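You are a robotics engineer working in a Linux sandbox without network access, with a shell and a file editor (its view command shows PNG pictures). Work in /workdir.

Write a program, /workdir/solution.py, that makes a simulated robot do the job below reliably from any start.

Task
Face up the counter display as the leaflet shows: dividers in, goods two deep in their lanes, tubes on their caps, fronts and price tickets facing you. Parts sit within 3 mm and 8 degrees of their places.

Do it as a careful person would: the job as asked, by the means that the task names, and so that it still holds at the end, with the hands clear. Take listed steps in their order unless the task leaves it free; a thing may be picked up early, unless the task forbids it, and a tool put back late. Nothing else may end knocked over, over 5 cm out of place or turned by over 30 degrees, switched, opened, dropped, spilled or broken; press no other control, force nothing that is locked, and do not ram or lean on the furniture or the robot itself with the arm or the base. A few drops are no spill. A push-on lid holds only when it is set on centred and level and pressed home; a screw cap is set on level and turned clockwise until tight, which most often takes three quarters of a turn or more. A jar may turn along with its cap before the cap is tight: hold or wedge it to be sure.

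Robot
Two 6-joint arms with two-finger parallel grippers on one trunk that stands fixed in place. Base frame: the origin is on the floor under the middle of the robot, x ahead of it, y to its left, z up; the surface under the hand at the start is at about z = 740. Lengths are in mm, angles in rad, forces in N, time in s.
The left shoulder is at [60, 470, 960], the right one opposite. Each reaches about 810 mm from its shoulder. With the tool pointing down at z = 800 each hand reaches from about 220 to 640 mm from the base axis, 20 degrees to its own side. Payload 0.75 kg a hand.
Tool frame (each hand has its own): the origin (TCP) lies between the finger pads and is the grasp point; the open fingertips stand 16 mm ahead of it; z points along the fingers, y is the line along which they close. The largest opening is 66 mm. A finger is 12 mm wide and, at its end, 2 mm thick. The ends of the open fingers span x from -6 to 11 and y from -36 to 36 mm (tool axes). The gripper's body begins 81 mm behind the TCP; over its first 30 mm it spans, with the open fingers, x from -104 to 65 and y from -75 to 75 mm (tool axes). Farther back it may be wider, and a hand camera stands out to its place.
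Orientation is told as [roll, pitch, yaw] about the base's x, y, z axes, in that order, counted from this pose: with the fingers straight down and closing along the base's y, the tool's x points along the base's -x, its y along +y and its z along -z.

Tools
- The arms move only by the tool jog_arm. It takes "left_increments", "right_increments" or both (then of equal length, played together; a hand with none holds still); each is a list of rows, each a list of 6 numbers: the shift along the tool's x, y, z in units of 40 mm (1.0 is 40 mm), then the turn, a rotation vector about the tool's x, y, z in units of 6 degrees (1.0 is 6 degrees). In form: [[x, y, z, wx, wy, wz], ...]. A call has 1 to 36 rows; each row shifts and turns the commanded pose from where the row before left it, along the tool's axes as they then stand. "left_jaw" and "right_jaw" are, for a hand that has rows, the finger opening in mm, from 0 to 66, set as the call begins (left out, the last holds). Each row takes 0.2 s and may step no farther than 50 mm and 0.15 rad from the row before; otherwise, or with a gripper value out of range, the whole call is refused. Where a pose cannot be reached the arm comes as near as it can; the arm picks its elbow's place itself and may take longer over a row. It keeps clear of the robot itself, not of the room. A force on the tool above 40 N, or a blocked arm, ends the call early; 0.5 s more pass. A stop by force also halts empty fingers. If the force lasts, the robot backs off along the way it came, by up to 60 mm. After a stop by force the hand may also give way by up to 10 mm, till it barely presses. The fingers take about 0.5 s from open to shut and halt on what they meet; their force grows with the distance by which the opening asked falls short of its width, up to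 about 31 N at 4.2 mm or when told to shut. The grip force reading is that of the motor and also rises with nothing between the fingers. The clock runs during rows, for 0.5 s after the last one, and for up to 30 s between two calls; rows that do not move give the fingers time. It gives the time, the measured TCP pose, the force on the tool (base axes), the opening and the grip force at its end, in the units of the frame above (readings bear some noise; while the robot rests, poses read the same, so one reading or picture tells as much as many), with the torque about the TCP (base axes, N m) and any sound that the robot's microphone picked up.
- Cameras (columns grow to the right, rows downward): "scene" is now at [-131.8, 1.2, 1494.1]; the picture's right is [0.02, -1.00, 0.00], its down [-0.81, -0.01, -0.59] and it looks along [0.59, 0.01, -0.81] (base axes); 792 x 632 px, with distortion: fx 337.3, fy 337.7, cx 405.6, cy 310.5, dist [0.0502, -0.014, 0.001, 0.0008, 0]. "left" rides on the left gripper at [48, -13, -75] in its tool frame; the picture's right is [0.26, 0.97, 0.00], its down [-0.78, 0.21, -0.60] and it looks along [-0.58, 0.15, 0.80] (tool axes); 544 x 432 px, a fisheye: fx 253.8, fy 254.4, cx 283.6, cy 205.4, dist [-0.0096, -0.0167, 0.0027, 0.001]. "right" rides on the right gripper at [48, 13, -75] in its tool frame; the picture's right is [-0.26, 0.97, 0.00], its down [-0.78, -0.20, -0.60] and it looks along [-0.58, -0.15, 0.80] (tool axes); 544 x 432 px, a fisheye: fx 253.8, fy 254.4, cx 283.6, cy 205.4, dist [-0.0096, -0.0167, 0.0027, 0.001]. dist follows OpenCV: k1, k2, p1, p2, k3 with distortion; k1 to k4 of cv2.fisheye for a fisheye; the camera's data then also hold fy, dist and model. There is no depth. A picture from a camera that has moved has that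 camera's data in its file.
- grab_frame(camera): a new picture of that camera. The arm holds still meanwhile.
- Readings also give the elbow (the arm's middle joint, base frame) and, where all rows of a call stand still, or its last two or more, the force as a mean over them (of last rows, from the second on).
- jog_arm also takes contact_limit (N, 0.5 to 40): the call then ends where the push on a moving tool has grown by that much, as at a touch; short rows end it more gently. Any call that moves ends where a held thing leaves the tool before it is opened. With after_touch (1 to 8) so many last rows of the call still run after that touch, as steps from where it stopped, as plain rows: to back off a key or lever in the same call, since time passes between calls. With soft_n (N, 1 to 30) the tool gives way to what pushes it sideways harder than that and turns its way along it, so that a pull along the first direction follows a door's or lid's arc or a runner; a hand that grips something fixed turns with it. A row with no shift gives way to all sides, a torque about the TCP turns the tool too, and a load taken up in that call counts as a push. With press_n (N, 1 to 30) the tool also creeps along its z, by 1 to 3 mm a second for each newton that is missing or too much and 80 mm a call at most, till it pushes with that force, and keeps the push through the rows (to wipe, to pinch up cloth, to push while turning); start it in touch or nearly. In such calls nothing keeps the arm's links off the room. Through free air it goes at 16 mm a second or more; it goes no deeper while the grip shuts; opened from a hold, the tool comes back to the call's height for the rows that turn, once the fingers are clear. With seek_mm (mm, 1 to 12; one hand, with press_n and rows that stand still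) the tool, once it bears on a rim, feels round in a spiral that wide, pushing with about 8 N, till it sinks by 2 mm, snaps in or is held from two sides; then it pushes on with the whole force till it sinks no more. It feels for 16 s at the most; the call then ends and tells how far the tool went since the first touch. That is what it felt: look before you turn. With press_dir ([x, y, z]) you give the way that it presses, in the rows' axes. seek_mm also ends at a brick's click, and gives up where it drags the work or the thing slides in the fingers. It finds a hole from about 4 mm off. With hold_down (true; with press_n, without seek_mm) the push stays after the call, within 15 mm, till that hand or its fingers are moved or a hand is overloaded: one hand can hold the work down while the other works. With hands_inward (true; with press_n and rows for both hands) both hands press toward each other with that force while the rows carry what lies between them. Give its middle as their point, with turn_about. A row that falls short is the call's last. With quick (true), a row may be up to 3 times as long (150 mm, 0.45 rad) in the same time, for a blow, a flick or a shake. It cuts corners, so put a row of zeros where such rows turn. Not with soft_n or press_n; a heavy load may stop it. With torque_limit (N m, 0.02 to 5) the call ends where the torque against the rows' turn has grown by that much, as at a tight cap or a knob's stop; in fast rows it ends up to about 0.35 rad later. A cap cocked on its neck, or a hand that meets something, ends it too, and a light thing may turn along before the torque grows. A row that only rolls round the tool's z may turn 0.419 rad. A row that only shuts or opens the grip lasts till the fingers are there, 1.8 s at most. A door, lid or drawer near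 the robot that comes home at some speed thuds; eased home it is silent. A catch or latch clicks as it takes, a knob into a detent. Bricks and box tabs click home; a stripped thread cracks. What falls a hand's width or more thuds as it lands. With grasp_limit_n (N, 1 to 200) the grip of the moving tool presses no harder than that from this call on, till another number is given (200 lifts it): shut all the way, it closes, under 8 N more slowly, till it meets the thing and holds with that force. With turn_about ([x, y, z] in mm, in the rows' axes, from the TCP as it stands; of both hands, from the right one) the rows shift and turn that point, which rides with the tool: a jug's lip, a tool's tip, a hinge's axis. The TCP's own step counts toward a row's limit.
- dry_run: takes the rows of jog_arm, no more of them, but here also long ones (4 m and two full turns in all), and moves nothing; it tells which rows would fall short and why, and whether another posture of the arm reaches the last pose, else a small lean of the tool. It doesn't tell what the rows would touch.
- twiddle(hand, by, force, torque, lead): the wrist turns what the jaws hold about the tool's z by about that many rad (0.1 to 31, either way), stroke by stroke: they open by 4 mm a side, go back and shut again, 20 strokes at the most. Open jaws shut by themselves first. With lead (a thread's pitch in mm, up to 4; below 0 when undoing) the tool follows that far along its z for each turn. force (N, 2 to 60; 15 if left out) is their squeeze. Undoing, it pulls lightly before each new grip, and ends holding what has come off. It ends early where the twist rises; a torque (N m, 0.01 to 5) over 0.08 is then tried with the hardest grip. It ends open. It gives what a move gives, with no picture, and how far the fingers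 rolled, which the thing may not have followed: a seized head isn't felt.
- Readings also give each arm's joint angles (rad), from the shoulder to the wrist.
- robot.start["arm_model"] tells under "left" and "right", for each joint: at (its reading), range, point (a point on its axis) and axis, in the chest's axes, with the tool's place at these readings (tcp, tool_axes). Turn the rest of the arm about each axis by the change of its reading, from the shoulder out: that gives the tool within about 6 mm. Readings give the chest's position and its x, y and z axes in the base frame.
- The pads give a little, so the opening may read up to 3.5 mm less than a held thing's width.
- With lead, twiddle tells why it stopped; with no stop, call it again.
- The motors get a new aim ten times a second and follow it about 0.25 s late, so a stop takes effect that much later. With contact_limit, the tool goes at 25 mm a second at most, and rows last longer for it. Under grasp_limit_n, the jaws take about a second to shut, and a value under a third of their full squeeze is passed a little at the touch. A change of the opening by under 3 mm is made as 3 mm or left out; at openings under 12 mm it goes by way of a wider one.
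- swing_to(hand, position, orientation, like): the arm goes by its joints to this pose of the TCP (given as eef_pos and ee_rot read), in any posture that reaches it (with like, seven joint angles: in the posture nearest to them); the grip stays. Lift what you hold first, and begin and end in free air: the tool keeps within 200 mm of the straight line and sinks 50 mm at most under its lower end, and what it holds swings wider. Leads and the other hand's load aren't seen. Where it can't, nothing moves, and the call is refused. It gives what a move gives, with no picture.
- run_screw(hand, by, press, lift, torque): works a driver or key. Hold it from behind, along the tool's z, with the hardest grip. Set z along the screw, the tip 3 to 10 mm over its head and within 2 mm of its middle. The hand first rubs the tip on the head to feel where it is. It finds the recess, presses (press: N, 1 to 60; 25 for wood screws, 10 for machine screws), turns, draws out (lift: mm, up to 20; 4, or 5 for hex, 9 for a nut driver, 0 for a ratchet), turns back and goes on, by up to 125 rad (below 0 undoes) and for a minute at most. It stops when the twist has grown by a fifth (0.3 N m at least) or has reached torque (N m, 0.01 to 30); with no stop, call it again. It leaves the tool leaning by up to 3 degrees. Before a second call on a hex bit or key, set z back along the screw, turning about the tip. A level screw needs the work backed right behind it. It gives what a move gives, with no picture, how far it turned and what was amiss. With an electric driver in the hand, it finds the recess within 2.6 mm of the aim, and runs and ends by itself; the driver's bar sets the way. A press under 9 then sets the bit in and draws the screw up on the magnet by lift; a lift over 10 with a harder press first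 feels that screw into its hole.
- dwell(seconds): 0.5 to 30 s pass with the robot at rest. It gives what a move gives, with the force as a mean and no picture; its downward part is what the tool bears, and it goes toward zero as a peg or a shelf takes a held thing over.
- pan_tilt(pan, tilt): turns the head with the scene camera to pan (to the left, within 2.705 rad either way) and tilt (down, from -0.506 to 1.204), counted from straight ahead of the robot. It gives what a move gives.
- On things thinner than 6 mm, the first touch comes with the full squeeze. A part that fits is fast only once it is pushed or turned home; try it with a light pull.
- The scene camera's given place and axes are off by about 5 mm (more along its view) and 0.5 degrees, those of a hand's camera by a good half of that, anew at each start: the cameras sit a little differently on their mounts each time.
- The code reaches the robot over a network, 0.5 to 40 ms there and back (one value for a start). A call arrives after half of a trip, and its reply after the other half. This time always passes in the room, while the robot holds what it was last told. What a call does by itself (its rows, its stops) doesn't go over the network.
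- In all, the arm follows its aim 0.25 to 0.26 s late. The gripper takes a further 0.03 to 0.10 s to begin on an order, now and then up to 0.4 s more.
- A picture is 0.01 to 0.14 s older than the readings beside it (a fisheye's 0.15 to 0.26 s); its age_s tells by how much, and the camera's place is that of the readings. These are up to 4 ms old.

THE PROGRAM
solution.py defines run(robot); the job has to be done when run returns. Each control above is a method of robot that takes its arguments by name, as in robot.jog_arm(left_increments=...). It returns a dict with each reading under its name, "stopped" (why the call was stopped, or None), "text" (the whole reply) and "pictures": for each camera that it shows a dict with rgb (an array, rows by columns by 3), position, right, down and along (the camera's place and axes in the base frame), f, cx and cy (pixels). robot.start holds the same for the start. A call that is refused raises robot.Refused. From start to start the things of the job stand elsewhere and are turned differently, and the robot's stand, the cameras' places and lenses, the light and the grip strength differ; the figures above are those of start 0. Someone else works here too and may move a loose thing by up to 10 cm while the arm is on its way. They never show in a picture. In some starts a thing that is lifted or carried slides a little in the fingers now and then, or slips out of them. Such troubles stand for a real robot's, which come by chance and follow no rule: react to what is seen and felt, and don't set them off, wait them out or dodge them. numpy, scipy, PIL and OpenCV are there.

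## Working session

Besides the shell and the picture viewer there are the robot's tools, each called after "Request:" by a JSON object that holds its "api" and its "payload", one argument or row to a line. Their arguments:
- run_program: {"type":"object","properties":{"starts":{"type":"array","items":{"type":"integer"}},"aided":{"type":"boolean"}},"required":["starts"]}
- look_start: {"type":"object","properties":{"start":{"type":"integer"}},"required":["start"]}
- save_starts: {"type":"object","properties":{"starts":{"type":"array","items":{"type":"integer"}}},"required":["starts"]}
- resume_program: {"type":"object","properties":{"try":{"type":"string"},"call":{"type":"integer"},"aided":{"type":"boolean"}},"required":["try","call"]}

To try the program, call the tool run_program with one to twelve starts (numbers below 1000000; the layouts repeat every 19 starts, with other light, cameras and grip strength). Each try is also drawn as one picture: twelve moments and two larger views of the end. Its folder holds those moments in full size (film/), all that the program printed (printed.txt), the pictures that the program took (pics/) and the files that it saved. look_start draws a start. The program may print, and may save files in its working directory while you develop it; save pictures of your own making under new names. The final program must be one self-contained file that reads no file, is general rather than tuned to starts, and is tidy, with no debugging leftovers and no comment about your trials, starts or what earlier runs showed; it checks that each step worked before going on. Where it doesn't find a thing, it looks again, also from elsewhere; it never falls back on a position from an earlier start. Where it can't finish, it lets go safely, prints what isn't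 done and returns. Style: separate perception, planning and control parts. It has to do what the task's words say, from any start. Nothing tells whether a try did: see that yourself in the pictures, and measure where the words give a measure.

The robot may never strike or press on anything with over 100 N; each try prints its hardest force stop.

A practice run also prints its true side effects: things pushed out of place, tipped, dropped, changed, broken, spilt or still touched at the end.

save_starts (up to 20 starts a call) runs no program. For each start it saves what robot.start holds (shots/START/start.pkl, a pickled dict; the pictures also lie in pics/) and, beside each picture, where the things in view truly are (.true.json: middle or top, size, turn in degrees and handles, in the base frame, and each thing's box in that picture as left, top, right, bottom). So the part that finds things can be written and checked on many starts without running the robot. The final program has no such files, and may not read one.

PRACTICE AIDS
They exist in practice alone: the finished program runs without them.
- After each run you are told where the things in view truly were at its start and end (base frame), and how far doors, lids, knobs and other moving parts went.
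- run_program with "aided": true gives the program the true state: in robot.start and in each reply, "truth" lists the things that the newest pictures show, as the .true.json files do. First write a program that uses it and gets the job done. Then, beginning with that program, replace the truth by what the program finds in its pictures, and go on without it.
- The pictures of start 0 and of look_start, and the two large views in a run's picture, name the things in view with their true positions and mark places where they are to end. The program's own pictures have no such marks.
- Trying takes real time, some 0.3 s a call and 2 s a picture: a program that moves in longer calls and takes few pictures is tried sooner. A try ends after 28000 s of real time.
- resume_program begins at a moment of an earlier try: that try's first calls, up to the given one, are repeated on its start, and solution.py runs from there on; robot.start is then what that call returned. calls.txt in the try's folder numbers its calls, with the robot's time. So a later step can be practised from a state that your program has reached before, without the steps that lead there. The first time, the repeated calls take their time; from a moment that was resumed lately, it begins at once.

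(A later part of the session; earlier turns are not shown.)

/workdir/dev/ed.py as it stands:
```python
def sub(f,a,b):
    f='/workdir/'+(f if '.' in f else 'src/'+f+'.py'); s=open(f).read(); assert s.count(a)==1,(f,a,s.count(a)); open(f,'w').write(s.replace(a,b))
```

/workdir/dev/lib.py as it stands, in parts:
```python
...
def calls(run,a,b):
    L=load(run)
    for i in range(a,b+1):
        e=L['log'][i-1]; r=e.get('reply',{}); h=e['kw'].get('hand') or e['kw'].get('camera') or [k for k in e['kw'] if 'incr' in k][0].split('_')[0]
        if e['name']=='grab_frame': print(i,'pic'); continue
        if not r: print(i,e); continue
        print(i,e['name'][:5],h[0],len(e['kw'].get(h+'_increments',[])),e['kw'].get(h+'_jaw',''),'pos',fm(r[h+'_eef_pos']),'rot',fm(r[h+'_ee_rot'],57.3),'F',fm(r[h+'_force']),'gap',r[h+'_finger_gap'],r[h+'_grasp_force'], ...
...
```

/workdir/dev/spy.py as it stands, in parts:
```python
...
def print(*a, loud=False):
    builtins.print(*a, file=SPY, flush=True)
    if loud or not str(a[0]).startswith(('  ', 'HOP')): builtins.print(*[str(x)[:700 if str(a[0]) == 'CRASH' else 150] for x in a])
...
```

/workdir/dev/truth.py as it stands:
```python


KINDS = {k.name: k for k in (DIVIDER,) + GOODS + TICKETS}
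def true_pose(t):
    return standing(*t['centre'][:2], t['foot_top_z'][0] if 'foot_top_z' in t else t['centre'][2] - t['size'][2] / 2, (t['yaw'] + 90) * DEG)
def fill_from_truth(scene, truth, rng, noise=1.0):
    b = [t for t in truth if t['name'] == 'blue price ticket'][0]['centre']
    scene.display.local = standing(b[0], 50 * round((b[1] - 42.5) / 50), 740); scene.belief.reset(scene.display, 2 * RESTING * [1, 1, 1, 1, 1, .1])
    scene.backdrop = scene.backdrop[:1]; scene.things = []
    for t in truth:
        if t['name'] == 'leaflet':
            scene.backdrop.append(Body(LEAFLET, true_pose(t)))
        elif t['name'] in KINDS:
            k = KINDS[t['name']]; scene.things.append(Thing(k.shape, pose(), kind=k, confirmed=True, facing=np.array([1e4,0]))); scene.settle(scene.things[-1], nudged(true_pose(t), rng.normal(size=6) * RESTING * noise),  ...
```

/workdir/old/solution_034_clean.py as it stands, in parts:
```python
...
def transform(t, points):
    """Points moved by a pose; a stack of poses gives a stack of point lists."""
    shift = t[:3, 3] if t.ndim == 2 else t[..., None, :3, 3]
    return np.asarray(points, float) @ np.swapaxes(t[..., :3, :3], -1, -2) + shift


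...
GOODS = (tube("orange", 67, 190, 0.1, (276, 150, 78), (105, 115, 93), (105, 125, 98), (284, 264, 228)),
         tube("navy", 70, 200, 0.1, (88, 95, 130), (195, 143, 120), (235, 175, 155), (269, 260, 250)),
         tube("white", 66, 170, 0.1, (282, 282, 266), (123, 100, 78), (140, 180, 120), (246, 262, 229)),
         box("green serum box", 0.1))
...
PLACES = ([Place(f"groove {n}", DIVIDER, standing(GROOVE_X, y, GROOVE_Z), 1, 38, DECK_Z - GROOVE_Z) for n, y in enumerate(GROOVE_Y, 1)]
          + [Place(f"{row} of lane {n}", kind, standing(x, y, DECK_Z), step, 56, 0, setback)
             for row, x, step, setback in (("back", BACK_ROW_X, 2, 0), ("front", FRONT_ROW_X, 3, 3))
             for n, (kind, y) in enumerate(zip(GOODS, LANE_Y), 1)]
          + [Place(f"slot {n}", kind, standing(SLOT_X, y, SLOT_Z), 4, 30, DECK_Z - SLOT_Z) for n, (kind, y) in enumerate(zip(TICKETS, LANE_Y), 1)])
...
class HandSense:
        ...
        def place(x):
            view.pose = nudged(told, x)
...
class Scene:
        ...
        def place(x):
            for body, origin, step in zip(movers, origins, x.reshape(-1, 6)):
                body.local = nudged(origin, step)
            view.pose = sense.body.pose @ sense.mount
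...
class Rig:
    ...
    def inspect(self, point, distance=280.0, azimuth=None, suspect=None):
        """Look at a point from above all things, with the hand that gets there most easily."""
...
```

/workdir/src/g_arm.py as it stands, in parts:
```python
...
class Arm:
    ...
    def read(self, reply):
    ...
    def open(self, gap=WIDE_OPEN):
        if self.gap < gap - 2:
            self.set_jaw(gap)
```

```bash
cd /workdir; cat src/g_arm.py; for s in 034_start91 035_start94 035_start98; do echo $s; cat runs/$s/printed.txt; done; cat dev/pmap.py
```

```text
# ======================================================================
# Control: one arm
# ======================================================================

SAG_PER_TORQUE = np.array([0.0, 2.85, 1.55, 11.0, 5.0, 0.0]) * 1e-3
SAG_PER_LOAD = np.array([0.0, 10.0, 8.0, 10.0, 10.0, 0.0]) * 1e-3
PLAY = np.array([3.0, 8.5, 6.0, 3.8, 3.8, 3.6]) * 1e-3
PLAY_PER_TORQUE = np.array([0.0, 1.4, 0.7, 0.0, 0.0, 0.0]) * 1e-3
SCATTER = np.array([0.7, 1.6, 1.8, 1.2, 1.5, 1.2]) * 1e-3
JOINT_SETS = np.array(list(itertools.product((0.0, 1.0), repeat=6))[1:])
MISS_WEIGHT = np.array([1.0, 1.0, 0.3, 22.0, 22.0, 40.0])
SHOULDER = np.eye(6)[1]
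LEAST_BEND = 0.068
MOST_STRAIN = 22.0


class Trouble(Exception):
    """A step did not work as planned."""


class FellShort(Trouble):
    """An arm came to rest before the end of its rows, without having met anything."""


class Slipped(Trouble):
    """What a hand held has left its grip."""


class Stalled(Trouble):
    """An arm cannot raise what it holds."""


def off_straight(last, aims):
    """The aims, changed so that the wrist keeps off its straight posture or steps across it in one row."""
    def bent(aim, angle):
        return np.r_[aim[:4], np.copysign(max(abs(angle), LEAST_BEND), angle), aim[5]]

    for aim in aims:
        if aim[4] * last[4] < 0:
            middle = last + (aim - last) * last[4] / (last[4] - aim[4])
            yield from (bent(middle, np.copysign(0, end[4])) for end in (last, aim))
        last = bent(aim, aim[4])
        yield last


class Arm:
    """Moves one arm through true postures, leading its motors by their errors, sag and friction."""

    def __init__(self, robot, sense):
        self.robot, self.sense = robot, sense
        self.hand, self.model = sense.name, sense.model
        self.drift, self.aim = np.zeros(6), None
        self.read(robot.start)

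    @property
    def q(self):
        return self.sense.q

    @property
    def pose(self):
        return self.sense.body.pose

    def read(self, reply):
        turned = Rotation.from_euler("xyz", reply[f"{self.hand}_ee_rot"]).as_matrix()
        self.reading = pose(turned @ TOOL_DOWN, reply[f"{self.hand}_eef_pos"])
        self.gap = float(reply[f"{self.hand}_finger_gap"])
        q = np.delete(np.array(reply[f"{self.hand}_joint angles"], float), 2)
        weight = np.array([1, 1, 1, 120, 120, 120])[:, None]
        slope = self.model.jacobian(q) * weight
        miss = difference(self.reading, self.model.tool(q)) * weight[:, 0]
        self.sense.motors = q + np.linalg.solve(slope.T @ slope + 3000 * np.eye(6), slope.T @ miss)
        self.sense.body.shape = hand_shape(round(self.gap))
        self.sense.update()
        if reply.get("stopped"):
            self.aim = None
            raise (Slipped if "left the tool" in reply["stopped"] else Trouble)(f"the {self.hand} arm was stopped: {reply['stopped']}")
        if "out of reach" in reply["text"]:
            self.aim = None
            raise FellShort(f"the {self.hand} arm did not get there")

    def sag(self, q):
        """How far the joints rest beyond their aim in the middle of their play."""
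        own, loaded = self.model.torques(q), self.model.torques(q, self.sense.payload)
        return SAG_PER_TORQUE * own + SAG_PER_LOAD * (loaded - own) + self.drift

    def play(self, q):
        """How far an aim may stray either way before friction lets the joint follow."""
        return PLAY + PLAY_PER_TORQUE * np.abs(self.model.torques(q, self.sense.payload))

    def rest(self):
        """The present aim; after a stop it is set anew where the motors are."""
        if self.aim is None:
            with suppress(Trouble):
                self.swing(self.sense.motors - self.sag(self.sense.motors))
        return self.sense.motors if self.aim is None else self.aim

    def strain(self):
        """How far the tool is held above the height at which its aim would leave it in free air."""
        motors = self.sense.motors
        return (self.model.tool(motors) - self.model.tool(self.rest() + self.sag(motors)))[2, 3]

    def jog(self, aims, **options):
        """Send motor aims as rows of tool increments, and give the arm time to settle."""
        rows, self.aim = [], self.rest()
        for aim in off_straight(self.aim, aims + 2 * aims[-1:]):
            for count in itertools.count(1):
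                poses = self.model.tool(np.linspace(self.aim, aim, count + 1))
                steps = inverse(poses[:-1]) @ poses[1:]
                steps = np.c_[steps[:, :3, 3], turn_vector(steps[:, :3, :3])]
                if np.all(np.linalg.norm(steps.reshape(-1, 2, 3), axis=2) < (48, 0.145)):
                    break
            rows += (steps / np.repeat([40, 6 * DEG], 3)).tolist()
            self.aim = aim
        for first in range(0, len(rows), 36):
            self.read(self.robot.jog_arm(**{f"{self.hand}_increments": rows[first:first + 36]}, **options))

    def swing(self, aim):
        goal = self.model.tool(aim)
        try:
            reply = self.robot.swing_to(
                hand=self.hand, position=goal[:3, 3].tolist(), like=np.insert(aim, 2, 0).tolist(),
                orientation=Rotation.from_matrix(goal[:3, :3] @ TOOL_DOWN).as_euler("xyz").tolist())
        except self.robot.Refused as refusal:
            raise Trouble(f"the {self.hand} arm cannot go there: {refusal}") from None
        self.aim = aim
        self.read(reply)

    def follow(self, postures):
        """Pass through postures, one a row, and rest in the middle of the joints' play."""
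        rest = self.rest()
        offset = rest - self.sense.motors + self.sag(self.sense.motors)
        start, aims, way = self.sense.motors, [], np.zeros(6)
        last = start.copy()
        for q in map(self.sense.motors_for, postures):
            moves = np.abs(q - last) > 8e-4
            way[moves], last[moves] = np.sign(q - last)[moves], q[moves]
            middle = q - self.sag(q) + offset * np.exp(-np.linalg.norm(q - start) / 0.06)
            if not aims:
                aims.append(rest + way * self.play(q))
            aims.append(middle + way * self.play(q))
        self.jog(aims + [aims[-1], middle])
        return np.abs(way) * (self.sense.motors - q)

    def slide(self, *poses, step=8.0):
        """Move the tool along straight lines through poses."""
        path = [self.q]
        for goal in poses:
            line = self.model.line(path[-1], goal, step)
            if line is None:
                raise Trouble(f"the {self.hand} arm cannot follow a straight line there")
            path += list(line)
        self.follow(path[1:])

    def travel(self, postures):
        """Go straight from posture to posture."""
        for goal in postures:
            start = self.q
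            tools = self.model.tool(np.linspace(start, goal, 20))
            steps = inverse(tools[:-1]) @ tools[1:]
            count = 2 + int(max(np.linalg.norm(steps[:, :3, 3], axis=1).sum() / 35,
                                np.linalg.norm(turn_vector(steps[:, :3, :3]), axis=1).sum() / 0.11,
                                np.abs(goal - start).max() / 0.15))
            part = np.arange(1, count + 1) / count
            miss = self.follow(start + (part - np.sin(2 * np.pi * part) / 20)[:, None] * (goal - start))
            self.drift += 0.08 * np.clip(miss, -0.02, 0.02)

    def miss(self, goal, point, height=0.0):
        """How far a point of the tool is from where the goal pose has it, and what each joint does to that.

        With a height, the point is to hover that high, such that the shoulder alone would lower it there.
        """
        at = transform(self.pose, point)
        slope = self.model.jacobian(self.q, at)
        miss, mix = np.r_[transform(goal, point) - at, difference(goal, self.pose)[3:]], np.eye(6)
        if height:
            mix[:, 2] = -slope[:, 1] / slope[2, 1]
            mix[2, 2] = 1
        mix *= MISS_WEIGHT[:, None]
        return mix @ miss + height * MISS_WEIGHT * np.eye(6)[2], mix @ slope

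    def trim(self, goal, point, within, height=0.0, tries=8):
        """Edge toward a goal, each time with the few joints that promise to end nearest."""
        for _ in range(tries):
            miss, slope = self.miss(goal, point, height)
            if np.linalg.norm(miss) < within:
                break
            slopes = slope * JOINT_SETS[:, None, :]
            steps = np.linalg.solve(np.swapaxes(slopes, 1, 2) @ slopes + 300 * np.eye(6), (miss @ slopes)[..., None])[..., 0]
            left = np.sum((steps @ slope.T - miss) ** 2, 1) + np.sum((slopes * SCATTER) ** 2, (1, 2))
            step = 0.85 * steps[np.argmin(left)]
            middle = self.rest() + step
            self.jog([middle + 0.85 * np.sign(step) * self.play(self.q)] * 2 + [middle])
            if self.strain() > MOST_STRAIN:
                self.aim = None
                raise Trouble(f"the {self.hand} hand is held up by something")

    def lower(self, distance, point):
        """Lower a point of the tool, or raise it, with the shoulder alone."""
        step = -distance / self.model.jacobian(self.q, transform(self.pose, point))[2, 1] * SHOULDER
        start, lead = self.rest(), np.sign(step) * self.play(self.q)
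        self.jog(list(np.linspace(start, start + step, 2 + int(abs(distance) / 3)) + lead) + [start + step + lead, start + step])

    def set_jaw(self, gap):
        self.jog([self.rest()] * 2, **{f"{self.hand}_jaw": float(gap)})

    def open(self, gap=WIDE_OPEN):
        if self.gap < gap - 2:
            self.set_jaw(gap)
034_start91
Trying anew, for something has been moved.
Trying anew, for the left hand is held up by something.
The display is faced up.
035_start94
Trying anew, for the right hand is held up by something.
The display is faced up.
035_start98
Trying anew, for the left hand is held up by something.
Trying anew, for the right arm finds no free way.
The display is faced up.
import sys,glob,os
run='/workdir/runs/'+sys.argv[1]
calls=[l.split() for l in open(run+'/calls.txt')]
g=[int(c[0]) for c in calls if c[-1]=='grab_frame']
p=sorted((int(os.path.basename(f).split('_')[0]),os.path.basename(f)[:-4]) for f in glob.glob(run+'/pics/*.png'))
p=[x for x in p if x[0]>0]
print(len(g),len(p))
a,b=int(sys.argv[2]),int(sys.argv[3])
print(' '.join('%d=%s'%(c,n[1][:n[1].index('_')+2]) for c,n in zip(g,p) if a<=c<=b))
```

```bash
cd /workdir; grep -H "TROUBLE" runs/02[2-9]_*/spy.txt runs/03[0-3]_*/spy.txt 2>/dev/null | cut -c1-150; cat runs/030_*/printed.txt | sort | uniq -c; cat dev/resume.py; head -5 runs/035_start94/calls.txt
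```

```text
runs/022_start31/spy.txt:  TROUBLE #1117 the right arm did not get there
runs/022_start33/spy.txt:  TROUBLE #574 the white tube has moved
runs/022_start34/spy.txt:  TROUBLE #409 the right arm was stopped: stopped in row 6 (right hand): the held thing left the tool; the commanded pose is 
runs/022_start34/spy.txt:  TROUBLE #711 the left arm was stopped: stopped in row 7 (left hand): the arm was blocked; the commanded pose is now the mea
runs/022_start34/spy.txt:  TROUBLE #819 the left arm did not get there
runs/022_start38/spy.txt:  TROUBLE #220 the orange tube has moved
runs/024_start53/spy.txt:  TROUBLE #811 the right arm was stopped: stopped in row 9 (right hand): the held thing left the tool; the commanded pose is 
runs/024_start54/spy.txt:  TROUBLE #681 the white tube has moved
runs/024_start60/spy.txt:  TROUBLE #558 the right arm finds no free way
runs/026_start1/spy.txt:  TROUBLE #45 it was dropped for practice
runs/026_start1/spy.txt:  TROUBLE #102 the left arm did not get there
runs/026_start1/spy.txt:  TROUBLE #118 it was dropped for practice
runs/026_start1/spy.txt:  TROUBLE #134 it was dropped for practice
runs/026_start1/spy.txt:  TROUBLE #149 it was dropped for practice
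runs/026_start12/spy.txt:  TROUBLE #42 it was dropped for practice
runs/026_start12/spy.txt:  TROUBLE #89 it was dropped for practice
runs/026_start12/spy.txt:  TROUBLE #131 it was dropped for practice
runs/026_start12/spy.txt:  TROUBLE #184 it was dropped for practice
runs/026_start12/spy.txt:  TROUBLE #192 the white tube has moved
runs/026_start15/spy.txt:  TROUBLE #42 it was dropped for practice
runs/026_start15/spy.txt:  TROUBLE #110 the left arm finds no free way
runs/026_start15/spy.txt:  TROUBLE #258 it was dropped for practice
runs/026_start15/spy.txt:  TROUBLE #400 it was dropped for practice
runs/026_start15/spy.txt:  TROUBLE #416 it was dropped for practice
runs/026_start2/spy.txt:  TROUBLE #43 it was dropped for practice
runs/026_start2/spy.txt:  TROUBLE #73 the white tube has moved
runs/026_start2/spy.txt:  TROUBLE #130 it was dropped for practice
runs/026_start2/spy.txt:  TROUBLE #204 it was dropped for practice
runs/026_start2/spy.txt:  TROUBLE #210 something has been moved
runs/026_start2/spy.txt:  TROUBLE #279 it was dropped for practice
runs/026_start5/spy.txt:  TROUBLE #36 it was dropped for practice
runs/026_start5/spy.txt:  TROUBLE #48 the right arm was stopped: stopped in row 8 (right hand): the held thing left the tool; the commanded pose is no
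runs/026_start5/spy.txt:  TROUBLE #58 the green serum box has moved
runs/026_start5/spy.txt:  TROUBLE #96 it was dropped for practice
runs/026_start5/spy.txt:  TROUBLE #127 the navy tube has moved
runs/026_start5/spy.txt:  TROUBLE #140 it was dropped for practice
runs/026_start5/spy.txt:  TROUBLE #161 it was dropped for practice
runs/026_start7/spy.txt:  TROUBLE #46 it was dropped for practice
runs/026_start7/spy.txt:  TROUBLE #64 it was dropped for practice
runs/026_start7/spy.txt:  TROUBLE #107 it was dropped for practice
runs/026_start9/spy.txt:  TROUBLE #46 it was dropped for practice
runs/026_start9/spy.txt:  TROUBLE #63 it was dropped for practice
runs/026_start9/spy.txt:  TROUBLE #128 it was dropped for practice
runs/026_start9/spy.txt:  TROUBLE #250 it was dropped for practice
runs/027_start64/spy.txt:  TROUBLE #203 the right hand is held up by something
runs/027_start64/spy.txt:  TROUBLE #424 the right arm was stopped: stopped in row 9 (right hand): the held thing left the tool; the commanded pose is 
runs/027_start64/spy.txt:  TROUBLE #858 the right arm was stopped: stopped in row 7 (right hand): the held thing left the tool; the commanded pose is 
runs/027_start64/spy.txt:  TROUBLE #939 the right arm was stopped: stopped in row 7 (right hand): the held thing left the tool; the commanded pose is 
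runs/027_start67/spy.txt:  TROUBLE #203 the left arm cannot follow a straight line there
runs/027_start68/spy.txt:  TROUBLE #146 the right arm did not get there
runs/027_start69/spy.txt:  TROUBLE #274 the right arm was stopped: stopped in row 7 (right hand): the held thing left the tool; the commanded pose is 
runs/027_start69/spy.txt:  TROUBLE #289 the right arm was stopped: stopped in row 7 (right hand): the held thing left the tool; the commanded pose is 
runs/027_start69/spy.txt:  TROUBLE #304 the right arm was stopped: stopped in row 6 (right hand): the held thing left the tool; the commanded pose is 
runs/029_start71/spy.txt:  TROUBLE #254 the navy tube has moved
runs/031_start81/spy.txt:  TROUBLE #18 the orange price ticket has moved
runs/032_start81/spy.txt:  TROUBLE #42 SABOTAGE no push
runs/033_start81/spy.txt:  TROUBLE #107 SABOTAGE
runs/033_start81/spy.txt:  TROUBLE #227 SABOTAGE no insert
      1 Not done: slot 1 has no orange price ticket.
      7 The display is faced up.
      1 Trying anew, for the fingers did not close on the orange price ticket.
      1 Trying anew, for the lane divider has moved.
      1 Trying anew, for the orange price ticket has moved.
      1 Trying anew, for the right arm cannot follow a straight line there.
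      1 Trying anew, for the right arm finds no free way.


KINDS = {k.name: k for k in (DIVIDER,) + GOODS + TICKETS}
def resumed_survey(rig):
    robot, scene = rig.robot, rig.scene
    for t in scene.things: t.local = standing(0, 0, -500)
    rig.park()
    robot.pan_tilt(pan=0.0, tilt=0.9)
    reply = robot.grab_frame(camera='scene'); truth = reply['truth']; view = View(reply['pictures']['scene'])
    rig.head = HeadSense(view, scene.belief)
    b = [t for t in truth if t['name'] == 'navy tube']; x0 = 358 if min(t['centre'][0] for t in b) < 520 else 408
    y0 = 50 * round((b[0]['centre'][1] - 40) / 50); robot.start['truth'] = [dict(name='blue price ticket', centre=[x0, y0 + 42.5, 0])]
    scene.settle(scene.display, standing(x0, y0, 740), 2)
    for t in truth:
        if t['name'] == 'leaflet': scene.backdrop.append(Body(LEAFLET, standing(*t['centre'][:2], 740, (t['yaw'] + 90) * DEG)))
    for place in PLACES:
        thing = next(t for t in scene.things if t.kind is place.kind and t.missing); at = scene.where(place)
        if place.step == 4:
            tr = [t for t in truth if t['name'] == place.kind.name][0]; print('truth', tr['name'], tr['centre'], tr['yaw'], tr['tilt'])
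            if tr['centre'][0] < x0 + 40: at, place = standing(x0, y0 + min(RACK_Y, key=lambda y: abs(y0 + y - tr['centre'][1])), 740 + RACK_Z), None
        thing.missing, thing.confirmed, thing.was_seen, thing.place, thing.facing = False, True, True, place, np.array([1e4, 0])
        scene.settle(thing, at, 1)
    scene.observe(rig.head, view)
    for arm in rig.arms.values():
        q = rig.planner.vantage(arm.sense, transform(scene.display.pose, (100, 0, 30)), 330)
        rig.go(arm, q); rig.look(arm.sense)
    rig.head.learns = False
Rig.survey = resumed_survey
STEPS = [4]
_run2 = run
def run(robot):
    zero = [[0] * 6] * 4
    start = dict(robot.jog_arm(left_increments=zero, right_increments=zero, left_jaw=66, right_jaw=66))
    start['pictures'] = {h: robot.grab_frame(camera=h)['pictures'][h] for h in SIDES}
    class Proxy:
        def __getattr__(self, name): return getattr(robot, name)
    proxy = Proxy(); proxy.start = start
    _run2(proxy)
1 0.8 s swing_to
2 6.8 s jog_arm
3 7.5 s swing_to
4 11.0 s jog_arm
5 12.2 s pan_tilt
```

```bash
cd /workdir; grep -n -B14 -A6 "held up" runs/027_start64/spy.txt | cut -c1-200; python - <<'EOF'
exec(open('/workdir/dev/lib.py').read())
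calls('027_start64',188,210)
EOF
ls -t v | head -12
```

```text
90-  #172 r d 0.5/0.1 [D84 *gsb92] err 0.5 0.3 0.4 yaw 0.2 tilt 0/0.2 at 194.5 -122.7 29.9 1.6s
91-  holds: gap 42.6 (width 44.0) grip 30.3
92-  NO WATCHER
93-  #179 r d 0.3/0.0 [D86 *gsb30] err 1.2 -2.9 24.8 yaw -0.1 tilt 0/0.4 at 195.4 -129.8 136.3 in hand -0.4 -0.0 0.9|0.0 -0.1 -0.0 2.5s
94-  #181 r d 0.4/0.1 [D92 *gsb30] err 1.7 -1.8 23.9 yaw -0.1 tilt 0/1.2 at 196.9 -117.7 53.4 in hand -0.4 -0.0 0.9|0.0 -0.1 -0.0 3.0s
95-  touch: pressure 12.9 -> 36.0 in 1, height 19.7 off 8.4 2.7
96-  NO WATCHER
97-  #188 r d 0.6/0.1 [D84 *gsb44] err 2.3 0.2 8.2 yaw -0.2 tilt 2/1.0 at 195.7 -129.7 135.7 in hand -1.1 -0.8 13.1|-0.1 -0.6 -0.1 1.7s
98-  #190 r d 0.4/0.1 [D87 *gsb43] err 2.1 -0.2 7.4 yaw 0.1 tilt 2/0.2 at 193.1 -117.2 40.9 in hand -1.2 -0.9 13.3|-0.1 -0.7 -0.2 1.0s
99-  touch: pressure 4.4 -> 15.5 in 1, height 7.0 off 3.0 1.4
100-  #196 r d 0.2/0.0 [D89 *gsb69] err 1.4 -0.8 0.0 yaw 0.3 tilt 1/0.8 at 195.1 -118.5 33.5 in hand -3.2 -0.8 20.6|0.0 -0.7 -0.2 0.7s
101-  touch: pressure 0.7 -> 4.9 in 1, height 0.2 off 0.6 -0.4
102-  #200 r d 0.2/0.1 [D86 *gsb95] err 1.3 -0.3 0.5 yaw 0.6 tilt 0/0.2 at 191.3 -119.3 30.0 1.1s
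103-  #202 r d 0.3/0.0 [D84 *gsb83] err 1.3 -0.3 0.5 yaw 0.6 tilt 0/0.2 at 191.3 -119.3 30.0 2.6s
104:  TROUBLE #203 the right hand is held up by something
105:Trying anew, for the right hand is held up by something.
106-HOP #203 t=469 green serum box    [ 549. -420.] -> back of lane 4   ( 194 -120    0) r h116 tilt  0 az  90 lift 30 tw 0 lean 0 cost 1.1
107-  #205 s d 0.0/0.0 [D87]  0.6s
108-  #206 r d 0.3/0.1 [D81 *gsb76 ld46] err 1.3 -0.3 0.5 yaw 0.5 tilt 0/0.2 at 191.3 -119.3 30.0 0.8s
109-  #208 r d 0.3/0.0 [D85 *gsb67] err 1.2 -0.3 0.5 yaw 0.4 tilt 0/0.2 at 191.2 -119.3 30.0 1.8s
110-  holds: gap 42.6 (width 44.0) grip 30.0
111-  watcher far 425 az -64 elev 36 across 0.34
188 pic
189 jog_a r 18  pos  550.5 -418.9  908.0 rot    1.2   11.1  -88.2 F   -0.8    0.8   -2.3 gap 42.6 29.7  
190 pic
191 jog_a r 7  pos  551.3 -419.5  904.8 rot    1.4   11.4  -88.2 F    1.7    0.2    2.5 gap 42.8 29.8  
192 jog_a r 9  pos  553.0 -419.4  904.1 rot    1.5   11.4  -88.4 F    1.3   -1.4   13.0 gap 42.8 30.1  
193 jog_a r 12  pos  552.1 -419.6  908.0 rot    2.2   11.3  -88.3 F    3.6   -0.1   -0.9 gap 42.6 30.1  
194 jog_a r 5  pos  550.6 -419.7  908.1 rot    1.8   11.3  -88.3 F   -3.1    0.1   -2.5 gap 42.6 29.9  
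195 jog_a r 5  pos  550.8 -420.7  908.3 rot    1.9   11.3  -87.8 F    0.1   -0.2   -1.2 gap 42.6 29.9  
196 pic
197 jog_a r 8  pos  551.0 -421.0  904.9 rot    1.3   11.3  -87.8 F   -5.1   -0.3   -2.2 gap 42.6 30.6  
198 jog_a r 4 62.0 pos  551.3 -421.2  905.1 rot    1.3   11.3  -88.1 F   -2.6    0.1   -0.3 gap 61.6 0.1  
199 jog_a r 11  pos  551.4 -433.3  947.1 rot    1.2   11.3  -88.5 F   -2.5    0.5   -1.7 gap 61.6 0.0  
200 pic
201 jog_a r 11  pos  550.8 -445.5  989.5 rot    1.2   11.0  -88.9 F    3.6    0.5    1.6 gap 61.6 0.1  
202 pic
203 jog_a r 11  pos  550.5 -454.5 1033.8 rot    1.2   11.0  -89.4 F   -3.6    0.9   -2.4 gap 61.6 0.0  
204 jog_a r 35  pos  548.7 -418.9  972.8 rot   -0.9    2.2   91.9 F    0.9    0.9   -1.6 gap 61.6 0.1  
205 pic
206 pic
207 jog_a r 12  pos  548.9 -418.7  919.4 rot   -1.0    2.0   92.4 F    2.0    0.2    0.2 gap 61.6 0.1  
208 pic
209 jog_a r 10  pos  549.1 -417.9  887.2 rot   -1.2    1.8   92.0 F   -5.8   -0.6   -1.9 gap 61.6 0.1  
210 jog_a r 4 0.0 pos  550.2 -418.3  887.3 rot   -1.5    1.8   92.0 F    0.6   -0.2    0.8 gap 42.6 29.4  
a.png
m1.png
b.png
truth.txt
all1.png
all0.png
```

```bash
cd /workdir; for s in 034_start91 035_start94 035_start98; do echo $s; grep -n swing_to runs/$s/calls.txt; done; cat dev/mont.py; python - <<'EOF'
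for s in ('034_start91','035_start94','035_start98'):
    L=[l.split() for l in open('/workdir/runs/%s/calls.txt'%s)]
    for i,l in enumerate(L):
        if l[-1]=='swing_to' and i>6:
            print(s,' | '.join('%s %s %.1f'%(m[0],m[-1][:4],float(m[1])-float(p[1])) for p,m in zip(L[i-22:i+10],L[i-21:i+11])))
EOF
```

```text
034_start91
1:1 0.9 s swing_to
3:3 5.8 s swing_to
201:201 473.6 s swing_to
035_start94
1:1 0.8 s swing_to
3:3 7.5 s swing_to
660:660 1423.9 s swing_to
035_start98
1:1 1.4 s swing_to
3:3 5.9 s swing_to
212:212 487.8 s swing_to
739:739 1732.9 s swing_to
import sys,cv2,numpy as np,glob
run,out,cols=sys.argv[1],sys.argv[2],int(sys.argv[3])
ims=[]
for a in sys.argv[4:]:
    crop=None
    if ':' in a: a,c=a.split(':'); crop=list(map(int,c.split(',')))
    f=glob.glob(f'/workdir/runs/{run}/pics/{int(a):03d}_*.png')[0]; im=cv2.imread(f)
    if crop: im=im[crop[1]:crop[3],crop[0]:crop[2]]
    s=min(544/im.shape[1],432/im.shape[0]); im=cv2.resize(im,None,fx=s,fy=s,interpolation=cv2.INTER_CUBIC)
    b=np.zeros((432,544,3),np.uint8); b[:im.shape[0],:im.shape[1]]=im[:432,:544]
    cv2.putText(b,f.split('/')[-1][:-4],(5,20),0,0.7,(0,255,255),2); ims.append(b)
while len(ims)%cols: ims.append(np.zeros_like(ims[0]))
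cv2.imwrite('/workdir/v/'+out+'.png',np.vstack([np.hstack(ims[i:i+cols]) for i in range(0,len(ims),cols)]))
034_start91 180 jog_ 3.7 | 181 grab 0.1 | 182 grab 0.5 | 183 jog_ 3.4 | 184 grab 0.0 | 185 jog_ 2.9 | 186 jog_ 1.5 | 187 jog_ 1.5 | 188 jog_ 2.4 | 189 jog_ 3.0 | 190 jog_ 3.2 | 191 jog_ 3.3 | 192 jog_ 6.8 | 193 jog_ 1.6 | 194 grab 0.0 | 195 grab 0.6 | 196 jog_ 5.7 | 197 grab 0.0 | 198 grab 0.7 | 199 jog_ 3.5 | 200 jog_ 1.6 | 201 swin 0.8 | 202 jog_ 4.1 | 203 jog_ 6.4 | 204 jog_ 3.5 | 205 jog_ 2.9 | 206 jog_ 7.9 | 207 grab 0.0 | 208 grab 0.3 | 209 jog_ 4.9 | 210 grab 0.0 | 211 grab 1.8
035_start94 639 grab 0.0 | 640 grab 1.7 | 641 jog_ 4.3 | 642 jog_ 1.5 | 643 jog_ 1.6 | 644 grab 0.0 | 645 grab 1.6 | 646 jog_ 4.5 | 647 jog_ 1.9 | 648 jog_ 1.5 | 649 jog_ 1.5 | 650 jog_ 1.5 | 651 grab 0.0 | 652 grab 1.3 | 653 jog_ 3.7 | 654 jog_ 1.5 | 655 jog_ 1.5 | 656 jog_ 1.6 | 657 jog_ 1.5 | 658 jog_ 1.5 | 659 jog_ 1.5 | 660 swin 0.8 | 661 jog_ 4.3 | 662 jog_ 4.1 | 663 grab 0.0 | 664 grab 1.2 | 665 jog_ 5.6 | 666 jog_ 1.5 | 667 jog_ 1.5 | 668 jog_ 1.5 | 669 jog_ 1.5 | 670 jog_ 1.6
035_start98 191 jog_ 7.0 | 192 grab 0.1 | 193 grab 0.4 | 194 jog_ 3.3 | 195 grab 0.0 | 196 jog_ 2.8 | 197 jog_ 1.5 | 198 jog_ 1.6 | 199 jog_ 2.9 | 200 jog_ 2.9 | 201 jog_ 3.2 | 202 jog_ 3.0 | 203 jog_ 8.0 | 204 jog_ 1.9 | 205 grab 0.0 | 206 grab 0.5 | 207 jog_ 5.2 | 208 grab 0.0 | 209 grab 0.5 | 210 jog_ 4.3 | 211 jog_ 2.1 | 212 swin 0.8 | 213 jog_ 3.8 | 214 jog_ 7.8 | 215 jog_ 2.0 | 216 jog_ 3.4 | 217 jog_ 4.2 | 218 jog_ 2.1 | 219 jog_ 4.4 | 220 jog_ 5.3 | 221 jog_ 2.4 | 222 grab 0.0
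035_start98 718 jog_ 4.1 | 719 grab 0.1 | 720 grab 0.6 | 721 jog_ 3.2 | 722 jog_ 3.6 | 723 jog_ 5.4 | 724 jog_ 6.8 | 725 jog_ 2.4 | 726 grab 0.0 | 727 grab 0.3 | 728 jog_ 4.2 | 729 grab 0.0 | 730 jog_ 3.9 | 731 jog_ 1.5 | 732 jog_ 2.4 | 733 jog_ 3.0 | 734 jog_ 5.3 | 735 jog_ 2.7 | 736 jog_ 4.5 | 737 jog_ 4.6 | 738 jog_ 3.2 | 739 swin 1.1 | 740 jog_ 3.0 | 741 grab 0.0 | 742 grab 1.2 | 743 jog_ 5.5 | 744 grab 0.0 | 745 grab 0.7 | 746 jog_ 3.0 | 747 jog_ 1.6 | 748 jog_ 1.6 | 749 grab 0.0
```

```bash
cd /workdir; cat > solution.py <<'EOF'
def run(robot):
    r = robot.dwell(seconds=1)
    for k, v in r.items():
        if k.startswith(('left', 'right')): print(k, v)
    for c in ('left', 'right', 'scene'):
        r = robot.grab_frame(camera=c)
    for t in r.get('truth', []): print(t['name'], t['centre'], t['yaw'], t['tilt'])
EOF
```

```text
(no output)
```

Request:
{"api": "resume_program", "payload": {
  "try": "034_start91",
  "call": 200,
  "aided": true
}}

```text
start 91: the program ran to its end; ended at 474 s after 4 calls; force stops 0; side effects: fu white back is still touched; picture: runs/036_start91/film.png
truly, at the start (base frame, mm): lane divider middle [290.0, 235.0, 767.0], turned 151.0 degrees; lane divider middle [285.0, -36.0, 767.0], turned 151.0 degrees; lane divider middle [407.0, 74.0, 767.0], turned 6.0 degrees; orange tube middle [610.0, 348.0, 835.0], turned -36.0 degrees; orange tube middle [640.0, -167.0, 835.0], turned 59.0 degrees; orange price ticket middle [358.0, -28.0, 770.0], turned -90.0 degrees; navy tube middle [370.0, -192.0, 840.0], turned 68.0 degrees; navy tube middle [608.0, 478.0, 840.0], turned 30.0 degrees; blue price ticket middle [358.0, 142.0, 770.0], turned -90.0 degrees; white tube middle [444.0, 414.0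, 825.0], turned -75.0 degrees; white tube middle [638.0, -2.0, 825.0], turned 75.0 degrees; white price ticket middle [358.0, 227.0, 770.0], turned -90.0 degrees; green serum box middle [352.0, -297.0, 807.0], turned 145.0 degrees; green serum box middle [420.0, 512.0, 807.0], turned -89.0 degrees; green price ticket middle [358.0, 57.0, 770.0], turned -90.0 degrees
truly, at the end (base frame, mm): lane divider middle [526.0, 100.0, 787.0], turned 90.0 degrees; lane divider middle [525.0, 180.0, 787.0], turned 90.0 degrees; lane divider middle [526.0, 19.0, 787.0], turned 90.0 degrees; orange tube middle [610.0, 348.0, 835.0], turned -36.0 degrees; orange tube middle [640.0, -167.0, 835.0], turned 59.0 degrees; orange price ticket middle [358.0, -28.0, 770.0], turned -90.0 degrees; navy tube middle [370.0, -192.0, 840.0], turned 68.0 degrees; navy tube middle [608.0, 478.0, 840.0], turned 30.0 degrees; blue price ticket middle [358.0, 142.0, 770.0], turned -90.0 degrees; white tube middle [554.0, 58.0, 856.0], turned -97.0 degrees; white tube middle [603.0, -349.0, 825.0], turned -54.0 degrees; white price ticket middle [358.0, 227.0, 770.0], turned -90.0 degrees; green serum box middle [352.0, -297.0, 807.0], turned 145.0 degrees; green serum box middle [420.0, 512.0, 807.0], turned -89.0 degrees; green price ticket middle [358.0, 57.0, 770.0], turned -90.0 degrees; leaflet middle [798.0, 127.0, 873.0], turned -85.0 degrees
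left_eef_pos [547.6, 48.6, 878.4]
left_ee_rot [0.035, 1.225, -2.892]
left_force [1.6, 0.4, 6.9]
left_mean force [1.27, 0.36, 7.75]
left_moment [0.15, 0.0, -0.1]
left_finger_gap 51.8
left_grasp_force 31.9
left_joint angles [0.988, 0.981, 0.0, 1.042, -1.396, 1.1, -1.213]
left_elbow [215.0, 234.2, 1077.0]
right_eef_pos [465.2, -135.6, 1014.7]
right_ee_rot [-0.588, -0.229, 2.068]
right_force [-0.2, 0.3, 0.5]
right_mean force [0.63, -0.21, -0.03]
right_moment [-0.06, 0.06, 0.0]
right_finger_gap 65.9
right_grasp_force 0.2
right_joint angles [0.653, 0.197, 0.0, 1.595, 0.148, 0.737, -1.426]
right_elbow [153.2, -399.2, 1243.1]
lane divider [526.0, 100.0, 787.0] 90.0 0
lane divider [525.0, 180.0, 787.0] 90.0 0
lane divider [526.0, 19.0, 787.0] 90.0 0
orange tube [610.0, 348.0, 835.0] -36.0 0
orange tube [640.0, -167.0, 835.0] 59.0 0
orange price ticket [358.0, -28.0, 770.0] -90.0 0
navy tube [370.0, -192.0, 840.0] 68.0 0
navy tube [608.0, 478.0, 840.0] 30.0 0
blue price ticket [358.0, 142.0, 770.0] -90.0 0
white tube [554.0, 58.0, 856.0] -97.0 2
white tube [603.0, -349.0, 825.0] -54.0 0
white price ticket [358.0, 227.0, 770.0] -90.0 0
green serum box [352.0, -297.0, 807.0] 145.0 0
green serum box [420.0, 512.0, 807.0] -89.0 0
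green price ticket [358.0, 57.0, 770.0] -90.0 0
leaflet [798.0, 127.0, 873.0] -85.0 0
```

Request:
{"api": "resume_program", "payload": {
  "try": "035_start98",
  "call": 211,
  "aided": true
}}

```text
start 98: the program ran to its end; ended at 489 s after 4 calls; force stops 0; side effects: fu orange back is still touched; picture: runs/037_start98/film.png
truly, at the start (base frame, mm): lane divider middle [300.0, 331.0, 767.0], turned 133.0 degrees; lane divider middle [398.0, 132.0, 767.0], turned 0.0 degrees; lane divider middle [327.0, -159.0, 767.0], turned 15.0 degrees; orange tube middle [289.0, 432.0, 835.0], turned -45.0 degrees; orange tube middle [661.0, -116.0, 835.0], turned 108.0 degrees; orange price ticket middle [358.0, -27.0, 770.0], turned -90.0 degrees; navy tube middle [546.0, -304.0, 840.0], turned 123.0 degrees; navy tube middle [402.0, 321.0, 840.0], turned -87.0 degrees; blue price ticket middle [358.0, 143.0, 770.0], turned -90.0 degrees; white tube middle [637.0, 301.0, 825.0], turned 97.0 degrees; white tube middle [366.0, -420.0, 825.0], turned -25.0 degrees; white price ticket middle [358.0, 228.0, 770.0], turned -90.0 degrees; green serum box middle [426.0, -256.0, 807.0], turned -117.0 degrees; green serum box middle [451.0, 503.0, 807.0], turned -103.0 degrees; green price ticket middle [358.0, 58.0, 770.0], turned -90.0 degrees
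truly, at the end (base frame, mm): lane divider middle [525.0, 180.0, 787.0], turned 90.0 degrees; lane divider middle [525.0, 101.0, 787.0], turned -90.0 degrees; lane divider middle [525.0, 20.0, 787.0], turned 90.0 degrees; orange tube middle [554.0, 217.0, 865.0], turned -115.0 degrees; orange tube middle [661.0, -116.0, 835.0], turned 108.0 degrees; orange price ticket middle [358.0, -27.0, 770.0], turned -90.0 degrees; navy tube middle [546.0, -304.0, 840.0], turned 123.0 degrees; navy tube middle [402.0, 321.0, 840.0], turned -87.0 degrees; blue price ticket middle [358.0, 143.0, 770.0], turned -90.0 degrees; white tube middle [637.0, 301.0, 825.0], turned 97.0 degrees; white tube middle [366.0, -420.0, 825.0], turned -25.0 degrees; white price ticket middle [358.0, 228.0, 770.0], turned -90.0 degrees; green serum box middle [551.0, -19.0, 837.0], turned -90.0 degrees; green serum box middle [451.0, 503.0, 807.0], turned -103.0 degrees; green price ticket middle [358.0, 58.0, 770.0], turned -90.0 degrees; leaflet middle [821.0, 120.0, 873.0], turned -87.0 degrees
left_eef_pos [558.2, 211.0, 893.3]
left_ee_rot [0.061, 1.051, -2.592]
left_force [-4.0, 4.9, 24.3]
left_mean force [-4.36, 6.08, 25.21]
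left_moment [0.55, -0.04, 0.11]
left_finger_gap 38.8
left_grasp_force 32.1
left_joint angles [0.778, 0.67, 0.0, 1.487, -1.262, 1.051, -1.119]
left_elbow [226.1, 306.9, 1157.9]
right_eef_pos [634.6, -33.3, 1061.8]
right_ee_rot [-1.051, 0.773, 3.053]
right_force [0.8, 0.2, 0.6]
right_mean force [0.64, 0.38, -0.16]
right_moment [-0.02, 0.02, 0.04]
right_finger_gap 66.1
right_grasp_force 0.1
right_joint angles [0.504, 0.819, 0.0, 0.716, -2.203, -0.707, -0.316]
right_elbow [287.0, -345.0, 1122.0]
lane divider [525.0, 180.0, 787.0] 90.0 0
lane divider [525.0, 101.0, 787.0] -90.0 0
lane divider [525.0, 20.0, 787.0] 90.0 0
orange tube [554.0, 217.0, 865.0] -115.0 0
orange tube [661.0, -116.0, 835.0] 108.0 0
orange price ticket [358.0, -27.0, 770.0] -90.0 0
navy tube [546.0, -304.0, 840.0] 123.0 0
navy tube [402.0, 321.0, 840.0] -87.0 0
blue price ticket [358.0, 143.0, 770.0] -90.0 0
white tube [637.0, 301.0, 825.0] 97.0 0
white tube [366.0, -420.0, 825.0] -25.0 0
white price ticket [358.0, 228.0, 770.0] -90.0 0
green serum box [551.0, -19.0, 837.0] -90.0 0
green serum box [451.0, 503.0, 807.0] -103.0 0
green price ticket [358.0, 58.0, 770.0] -90.0 0
leaflet [821.0, 120.0, 873.0] -87.0 0
```

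Request:
{"api": "resume_program", "payload": {
  "try": "035_start94",
  "call": 659,
  "aided": true
}}

```text
start 94: the program ran to its end; ended at 1425 s after 4 calls; force stops 0; side effects: fu blue front is still touched; picture: runs/038_start94/film.png
truly, at the start (base frame, mm): lane divider middle [274.0, -5.0, 767.0], turned -168.0 degrees; lane divider middle [284.0, -185.0, 767.0], turned 22.0 degrees; lane divider middle [497.0, -513.0, 767.0], turned -11.0 degrees; orange tube middle [524.0, 86.0, 835.0], turned 6.0 degrees; orange tube middle [340.0, -585.0, 835.0], turned 46.0 degrees; orange price ticket middle [358.0, -278.0, 770.0], turned -90.0 degrees; navy tube middle [540.0, -412.0, 840.0], turned -7.0 degrees; navy tube middle [377.0, 185.0, 840.0], turned 25.0 degrees; blue price ticket middle [358.0, -108.0, 770.0], turned -90.0 degrees; white tube middle [629.0, 65.0, 825.0], turned -135.0 degrees; white tube middle [422.0, -396.0, 825.0], turned -141.0 degrees; white price ticket middle [358.0, -23.0, 770.0], turned -90.0 degrees; green serum box middle [285.0, -397.0, 807.0], turned -105.0 degrees; green serum box middle [352.0, 339.0, 807.0], turned 106.0 degrees; green price ticket middle [358.0, -193.0, 770.0], turned -90.0 degrees
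truly, at the end (base frame, mm): lane divider middle [526.0, -150.0, 787.0], turned 90.0 degrees; lane divider middle [526.0, -69.0, 787.0], turned 90.0 degrees; lane divider middle [525.0, -230.0, 787.0], turned 90.0 degrees; orange tube middle [552.0, -31.0, 865.0], turned -89.0 degrees; orange tube middle [493.0, -29.0, 865.0], turned -90.0 degrees; orange price ticket middle [358.0, -278.0, 770.0], turned -90.0 degrees; navy tube middle [550.0, -110.0, 870.0], turned -90.0 degrees; navy tube middle [494.0, -110.0, 870.0], turned -90.0 degrees; blue price ticket middle [358.0, -108.0, 770.0], turned -90.0 degrees; white tube middle [629.0, 65.0, 825.0], turned -135.0 degrees; white tube middle [551.0, -189.0, 855.0], turned -91.0 degrees; white price ticket middle [358.0, -23.0, 770.0], turned -90.0 degrees; green serum box middle [551.0, -270.0, 837.0], turned -90.0 degrees; green serum box middle [494.0, -270.0, 837.0], turned -90.0 degrees; green price ticket middle [358.0, -193.0, 770.0], turned -90.0 degrees; leaflet middle [810.0, -145.0, 873.0], turned -94.0 degrees
left_eef_pos [342.9, -59.1, 1003.7]
left_ee_rot [0.084, -0.604, -0.482]
left_force [0.6, 0.7, 0.2]
left_mean force [0.09, -0.01, 0.3]
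left_moment [0.0, 0.04, -0.01]
left_finger_gap 66.0
left_grasp_force 0.1
left_joint angles [1.229, 0.616, 0.0, 0.965, -0.501, 1.196, 0.871]
left_elbow [134.3, 260.8, 1170.0]
right_eef_pos [495.1, -108.3, 976.4]
right_ee_rot [0.031, 0.438, -1.587]
right_force [-3.6, -2.8, 5.7]
right_mean force [-4.11, -3.18, 5.18]
right_moment [0.14, -0.11, -0.06]
right_finger_gap 4.0
right_grasp_force 33.3
right_joint angles [0.574, 0.562, 0.0, 1.093, 0.365, 1.227, 2.087]
right_elbow [237.0, -356.0, 1182.0]
lane divider [526.0, -150.0, 787.0] 90.0 0
lane divider [526.0, -69.0, 787.0] 90.0 0
lane divider [525.0, -230.0, 787.0] 90.0 0
orange tube [552.0, -31.0, 865.0] -89.0 0
orange tube [493.0, -29.0, 865.0] -90.0 0
orange price ticket [358.0, -278.0, 770.0] -90.0 0
navy tube [550.0, -110.0, 870.0] -90.0 0
navy tube [494.0, -110.0, 870.0] -90.0 0
blue price ticket [358.0, -108.0, 770.0] -90.0 0
white tube [629.0, 65.0, 825.0] -135.0 0
white tube [551.0, -189.0, 855.0] -91.0 0
white price ticket [358.0, -23.0, 770.0] -90.0 0
green serum box [551.0, -270.0, 837.0] -90.0 0
green serum box [494.0, -270.0, 837.0] -90.0 0
green price ticket [358.0, -193.0, 770.0] -90.0 0
leaflet [810.0, -145.0, 873.0] -94.0 0
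```

```bash
cd /workdir; cat > /tmp/e.py <<'EOF'
from ed import sub
sub('j_job', '''TOLERANCES = (1.6, 1.75, 1.9, 1.9, 2.0, 2.2, 2.7)
''', '''TOLERANCES = (1.6, 1.65, 1.75, 1.85, 2.0, 2.2, 2.7)
SIDE_VIEWS = (((140, 0, 60), 300, -0.7), ((140, 0, 60), 300, 0.7))
FRONT_VIEWS = (((165, 80, 60), 250, 0.0), ((165, -80, 60), 250, 0.0))
''')
sub('j_job', '''        """Look at the display from two sides; tells whether all that belongs there by now sits well."""
        placed = [thing for thing in self.scene.things if thing.place]
        middle = transform(self.scene.display.pose, (140, 0, 60))
        looks = [self.rig.inspect(middle, 300, azimuth) for azimuth in (-0.7, 0.7)]
''', '''        """Look at the display from two sides, at a new row also from the front; tells whether all that is due sits well."""
        placed = [thing for thing in self.scene.things if thing.place]
        new_row = any(place.step == step and place.kind in GOODS for place in PLACES)
        looks = [self.rig.inspect(transform(self.scene.display.pose, point), distance, azimuth)
                 for point, distance, azimuth in SIDE_VIEWS + new_row * FRONT_VIEWS]
''')
EOF
PYTHONPATH=dev python /tmp/e.py; cat src/*.py > solution.py; diff solution.py old/solution_034_clean.py; export OMP_NUM_THREADS=1 OPENBLAS_NUM_THREADS=1; ls shots | head -30 | tr '\n' ' '; (timeout 300 python dev/fake.py 7 & timeout 300 python dev/fake.py 8; wait)
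```

```text
2748,2750c2748
< TOLERANCES = (1.6, 1.65, 1.75, 1.85, 2.0, 2.2, 2.7)
< SIDE_VIEWS = (((140, 0, 60), 300, -0.7), ((140, 0, 60), 300, 0.7))
< FRONT_VIEWS = (((165, 80, 60), 250, 0.0), ((165, -80, 60), 250, 0.0))
---
> TOLERANCES = (1.6, 1.75, 1.9, 1.9, 2.0, 2.2, 2.7)
2825c2823
<         """Look at the display from two sides, at a new row also from the front; tells whether all that is due sits well."""
---
>         """Look at the display from two sides; tells whether all that belongs there by now sits well."""
2827,2829c2825,2826
<         new_row = any(place.step == step and place.kind in GOODS for place in PLACES)
<         looks = [self.rig.inspect(transform(self.scene.display.pose, point), distance, azimuth)
<                  for point, distance, azimuth in SIDE_VIEWS + new_row * FRONT_VIEWS]
---
>         middle = transform(self.scene.display.pose, (140, 0, 60))
>         looks = [self.rig.inspect(middle, 300, azimuth) for azimuth in (-0.7, 0.7)]
0 1 10 11 12 13 14 15 16 17 18 2 3 4 5 6 7 8 9 The display is faced up.
END calls 471 hops 21 t 1403 real 70 cpu 70 MB 189
The display is faced up.
END calls 717 hops 31 t 2077 real 158 cpu 159 MB 209
```

```bash
cd /workdir; cp solution.py old/solution_039_clean.py; cp -r src old/src_039; cat src/*.py | cmp - solution.py && echo clean
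```

```text
clean
```

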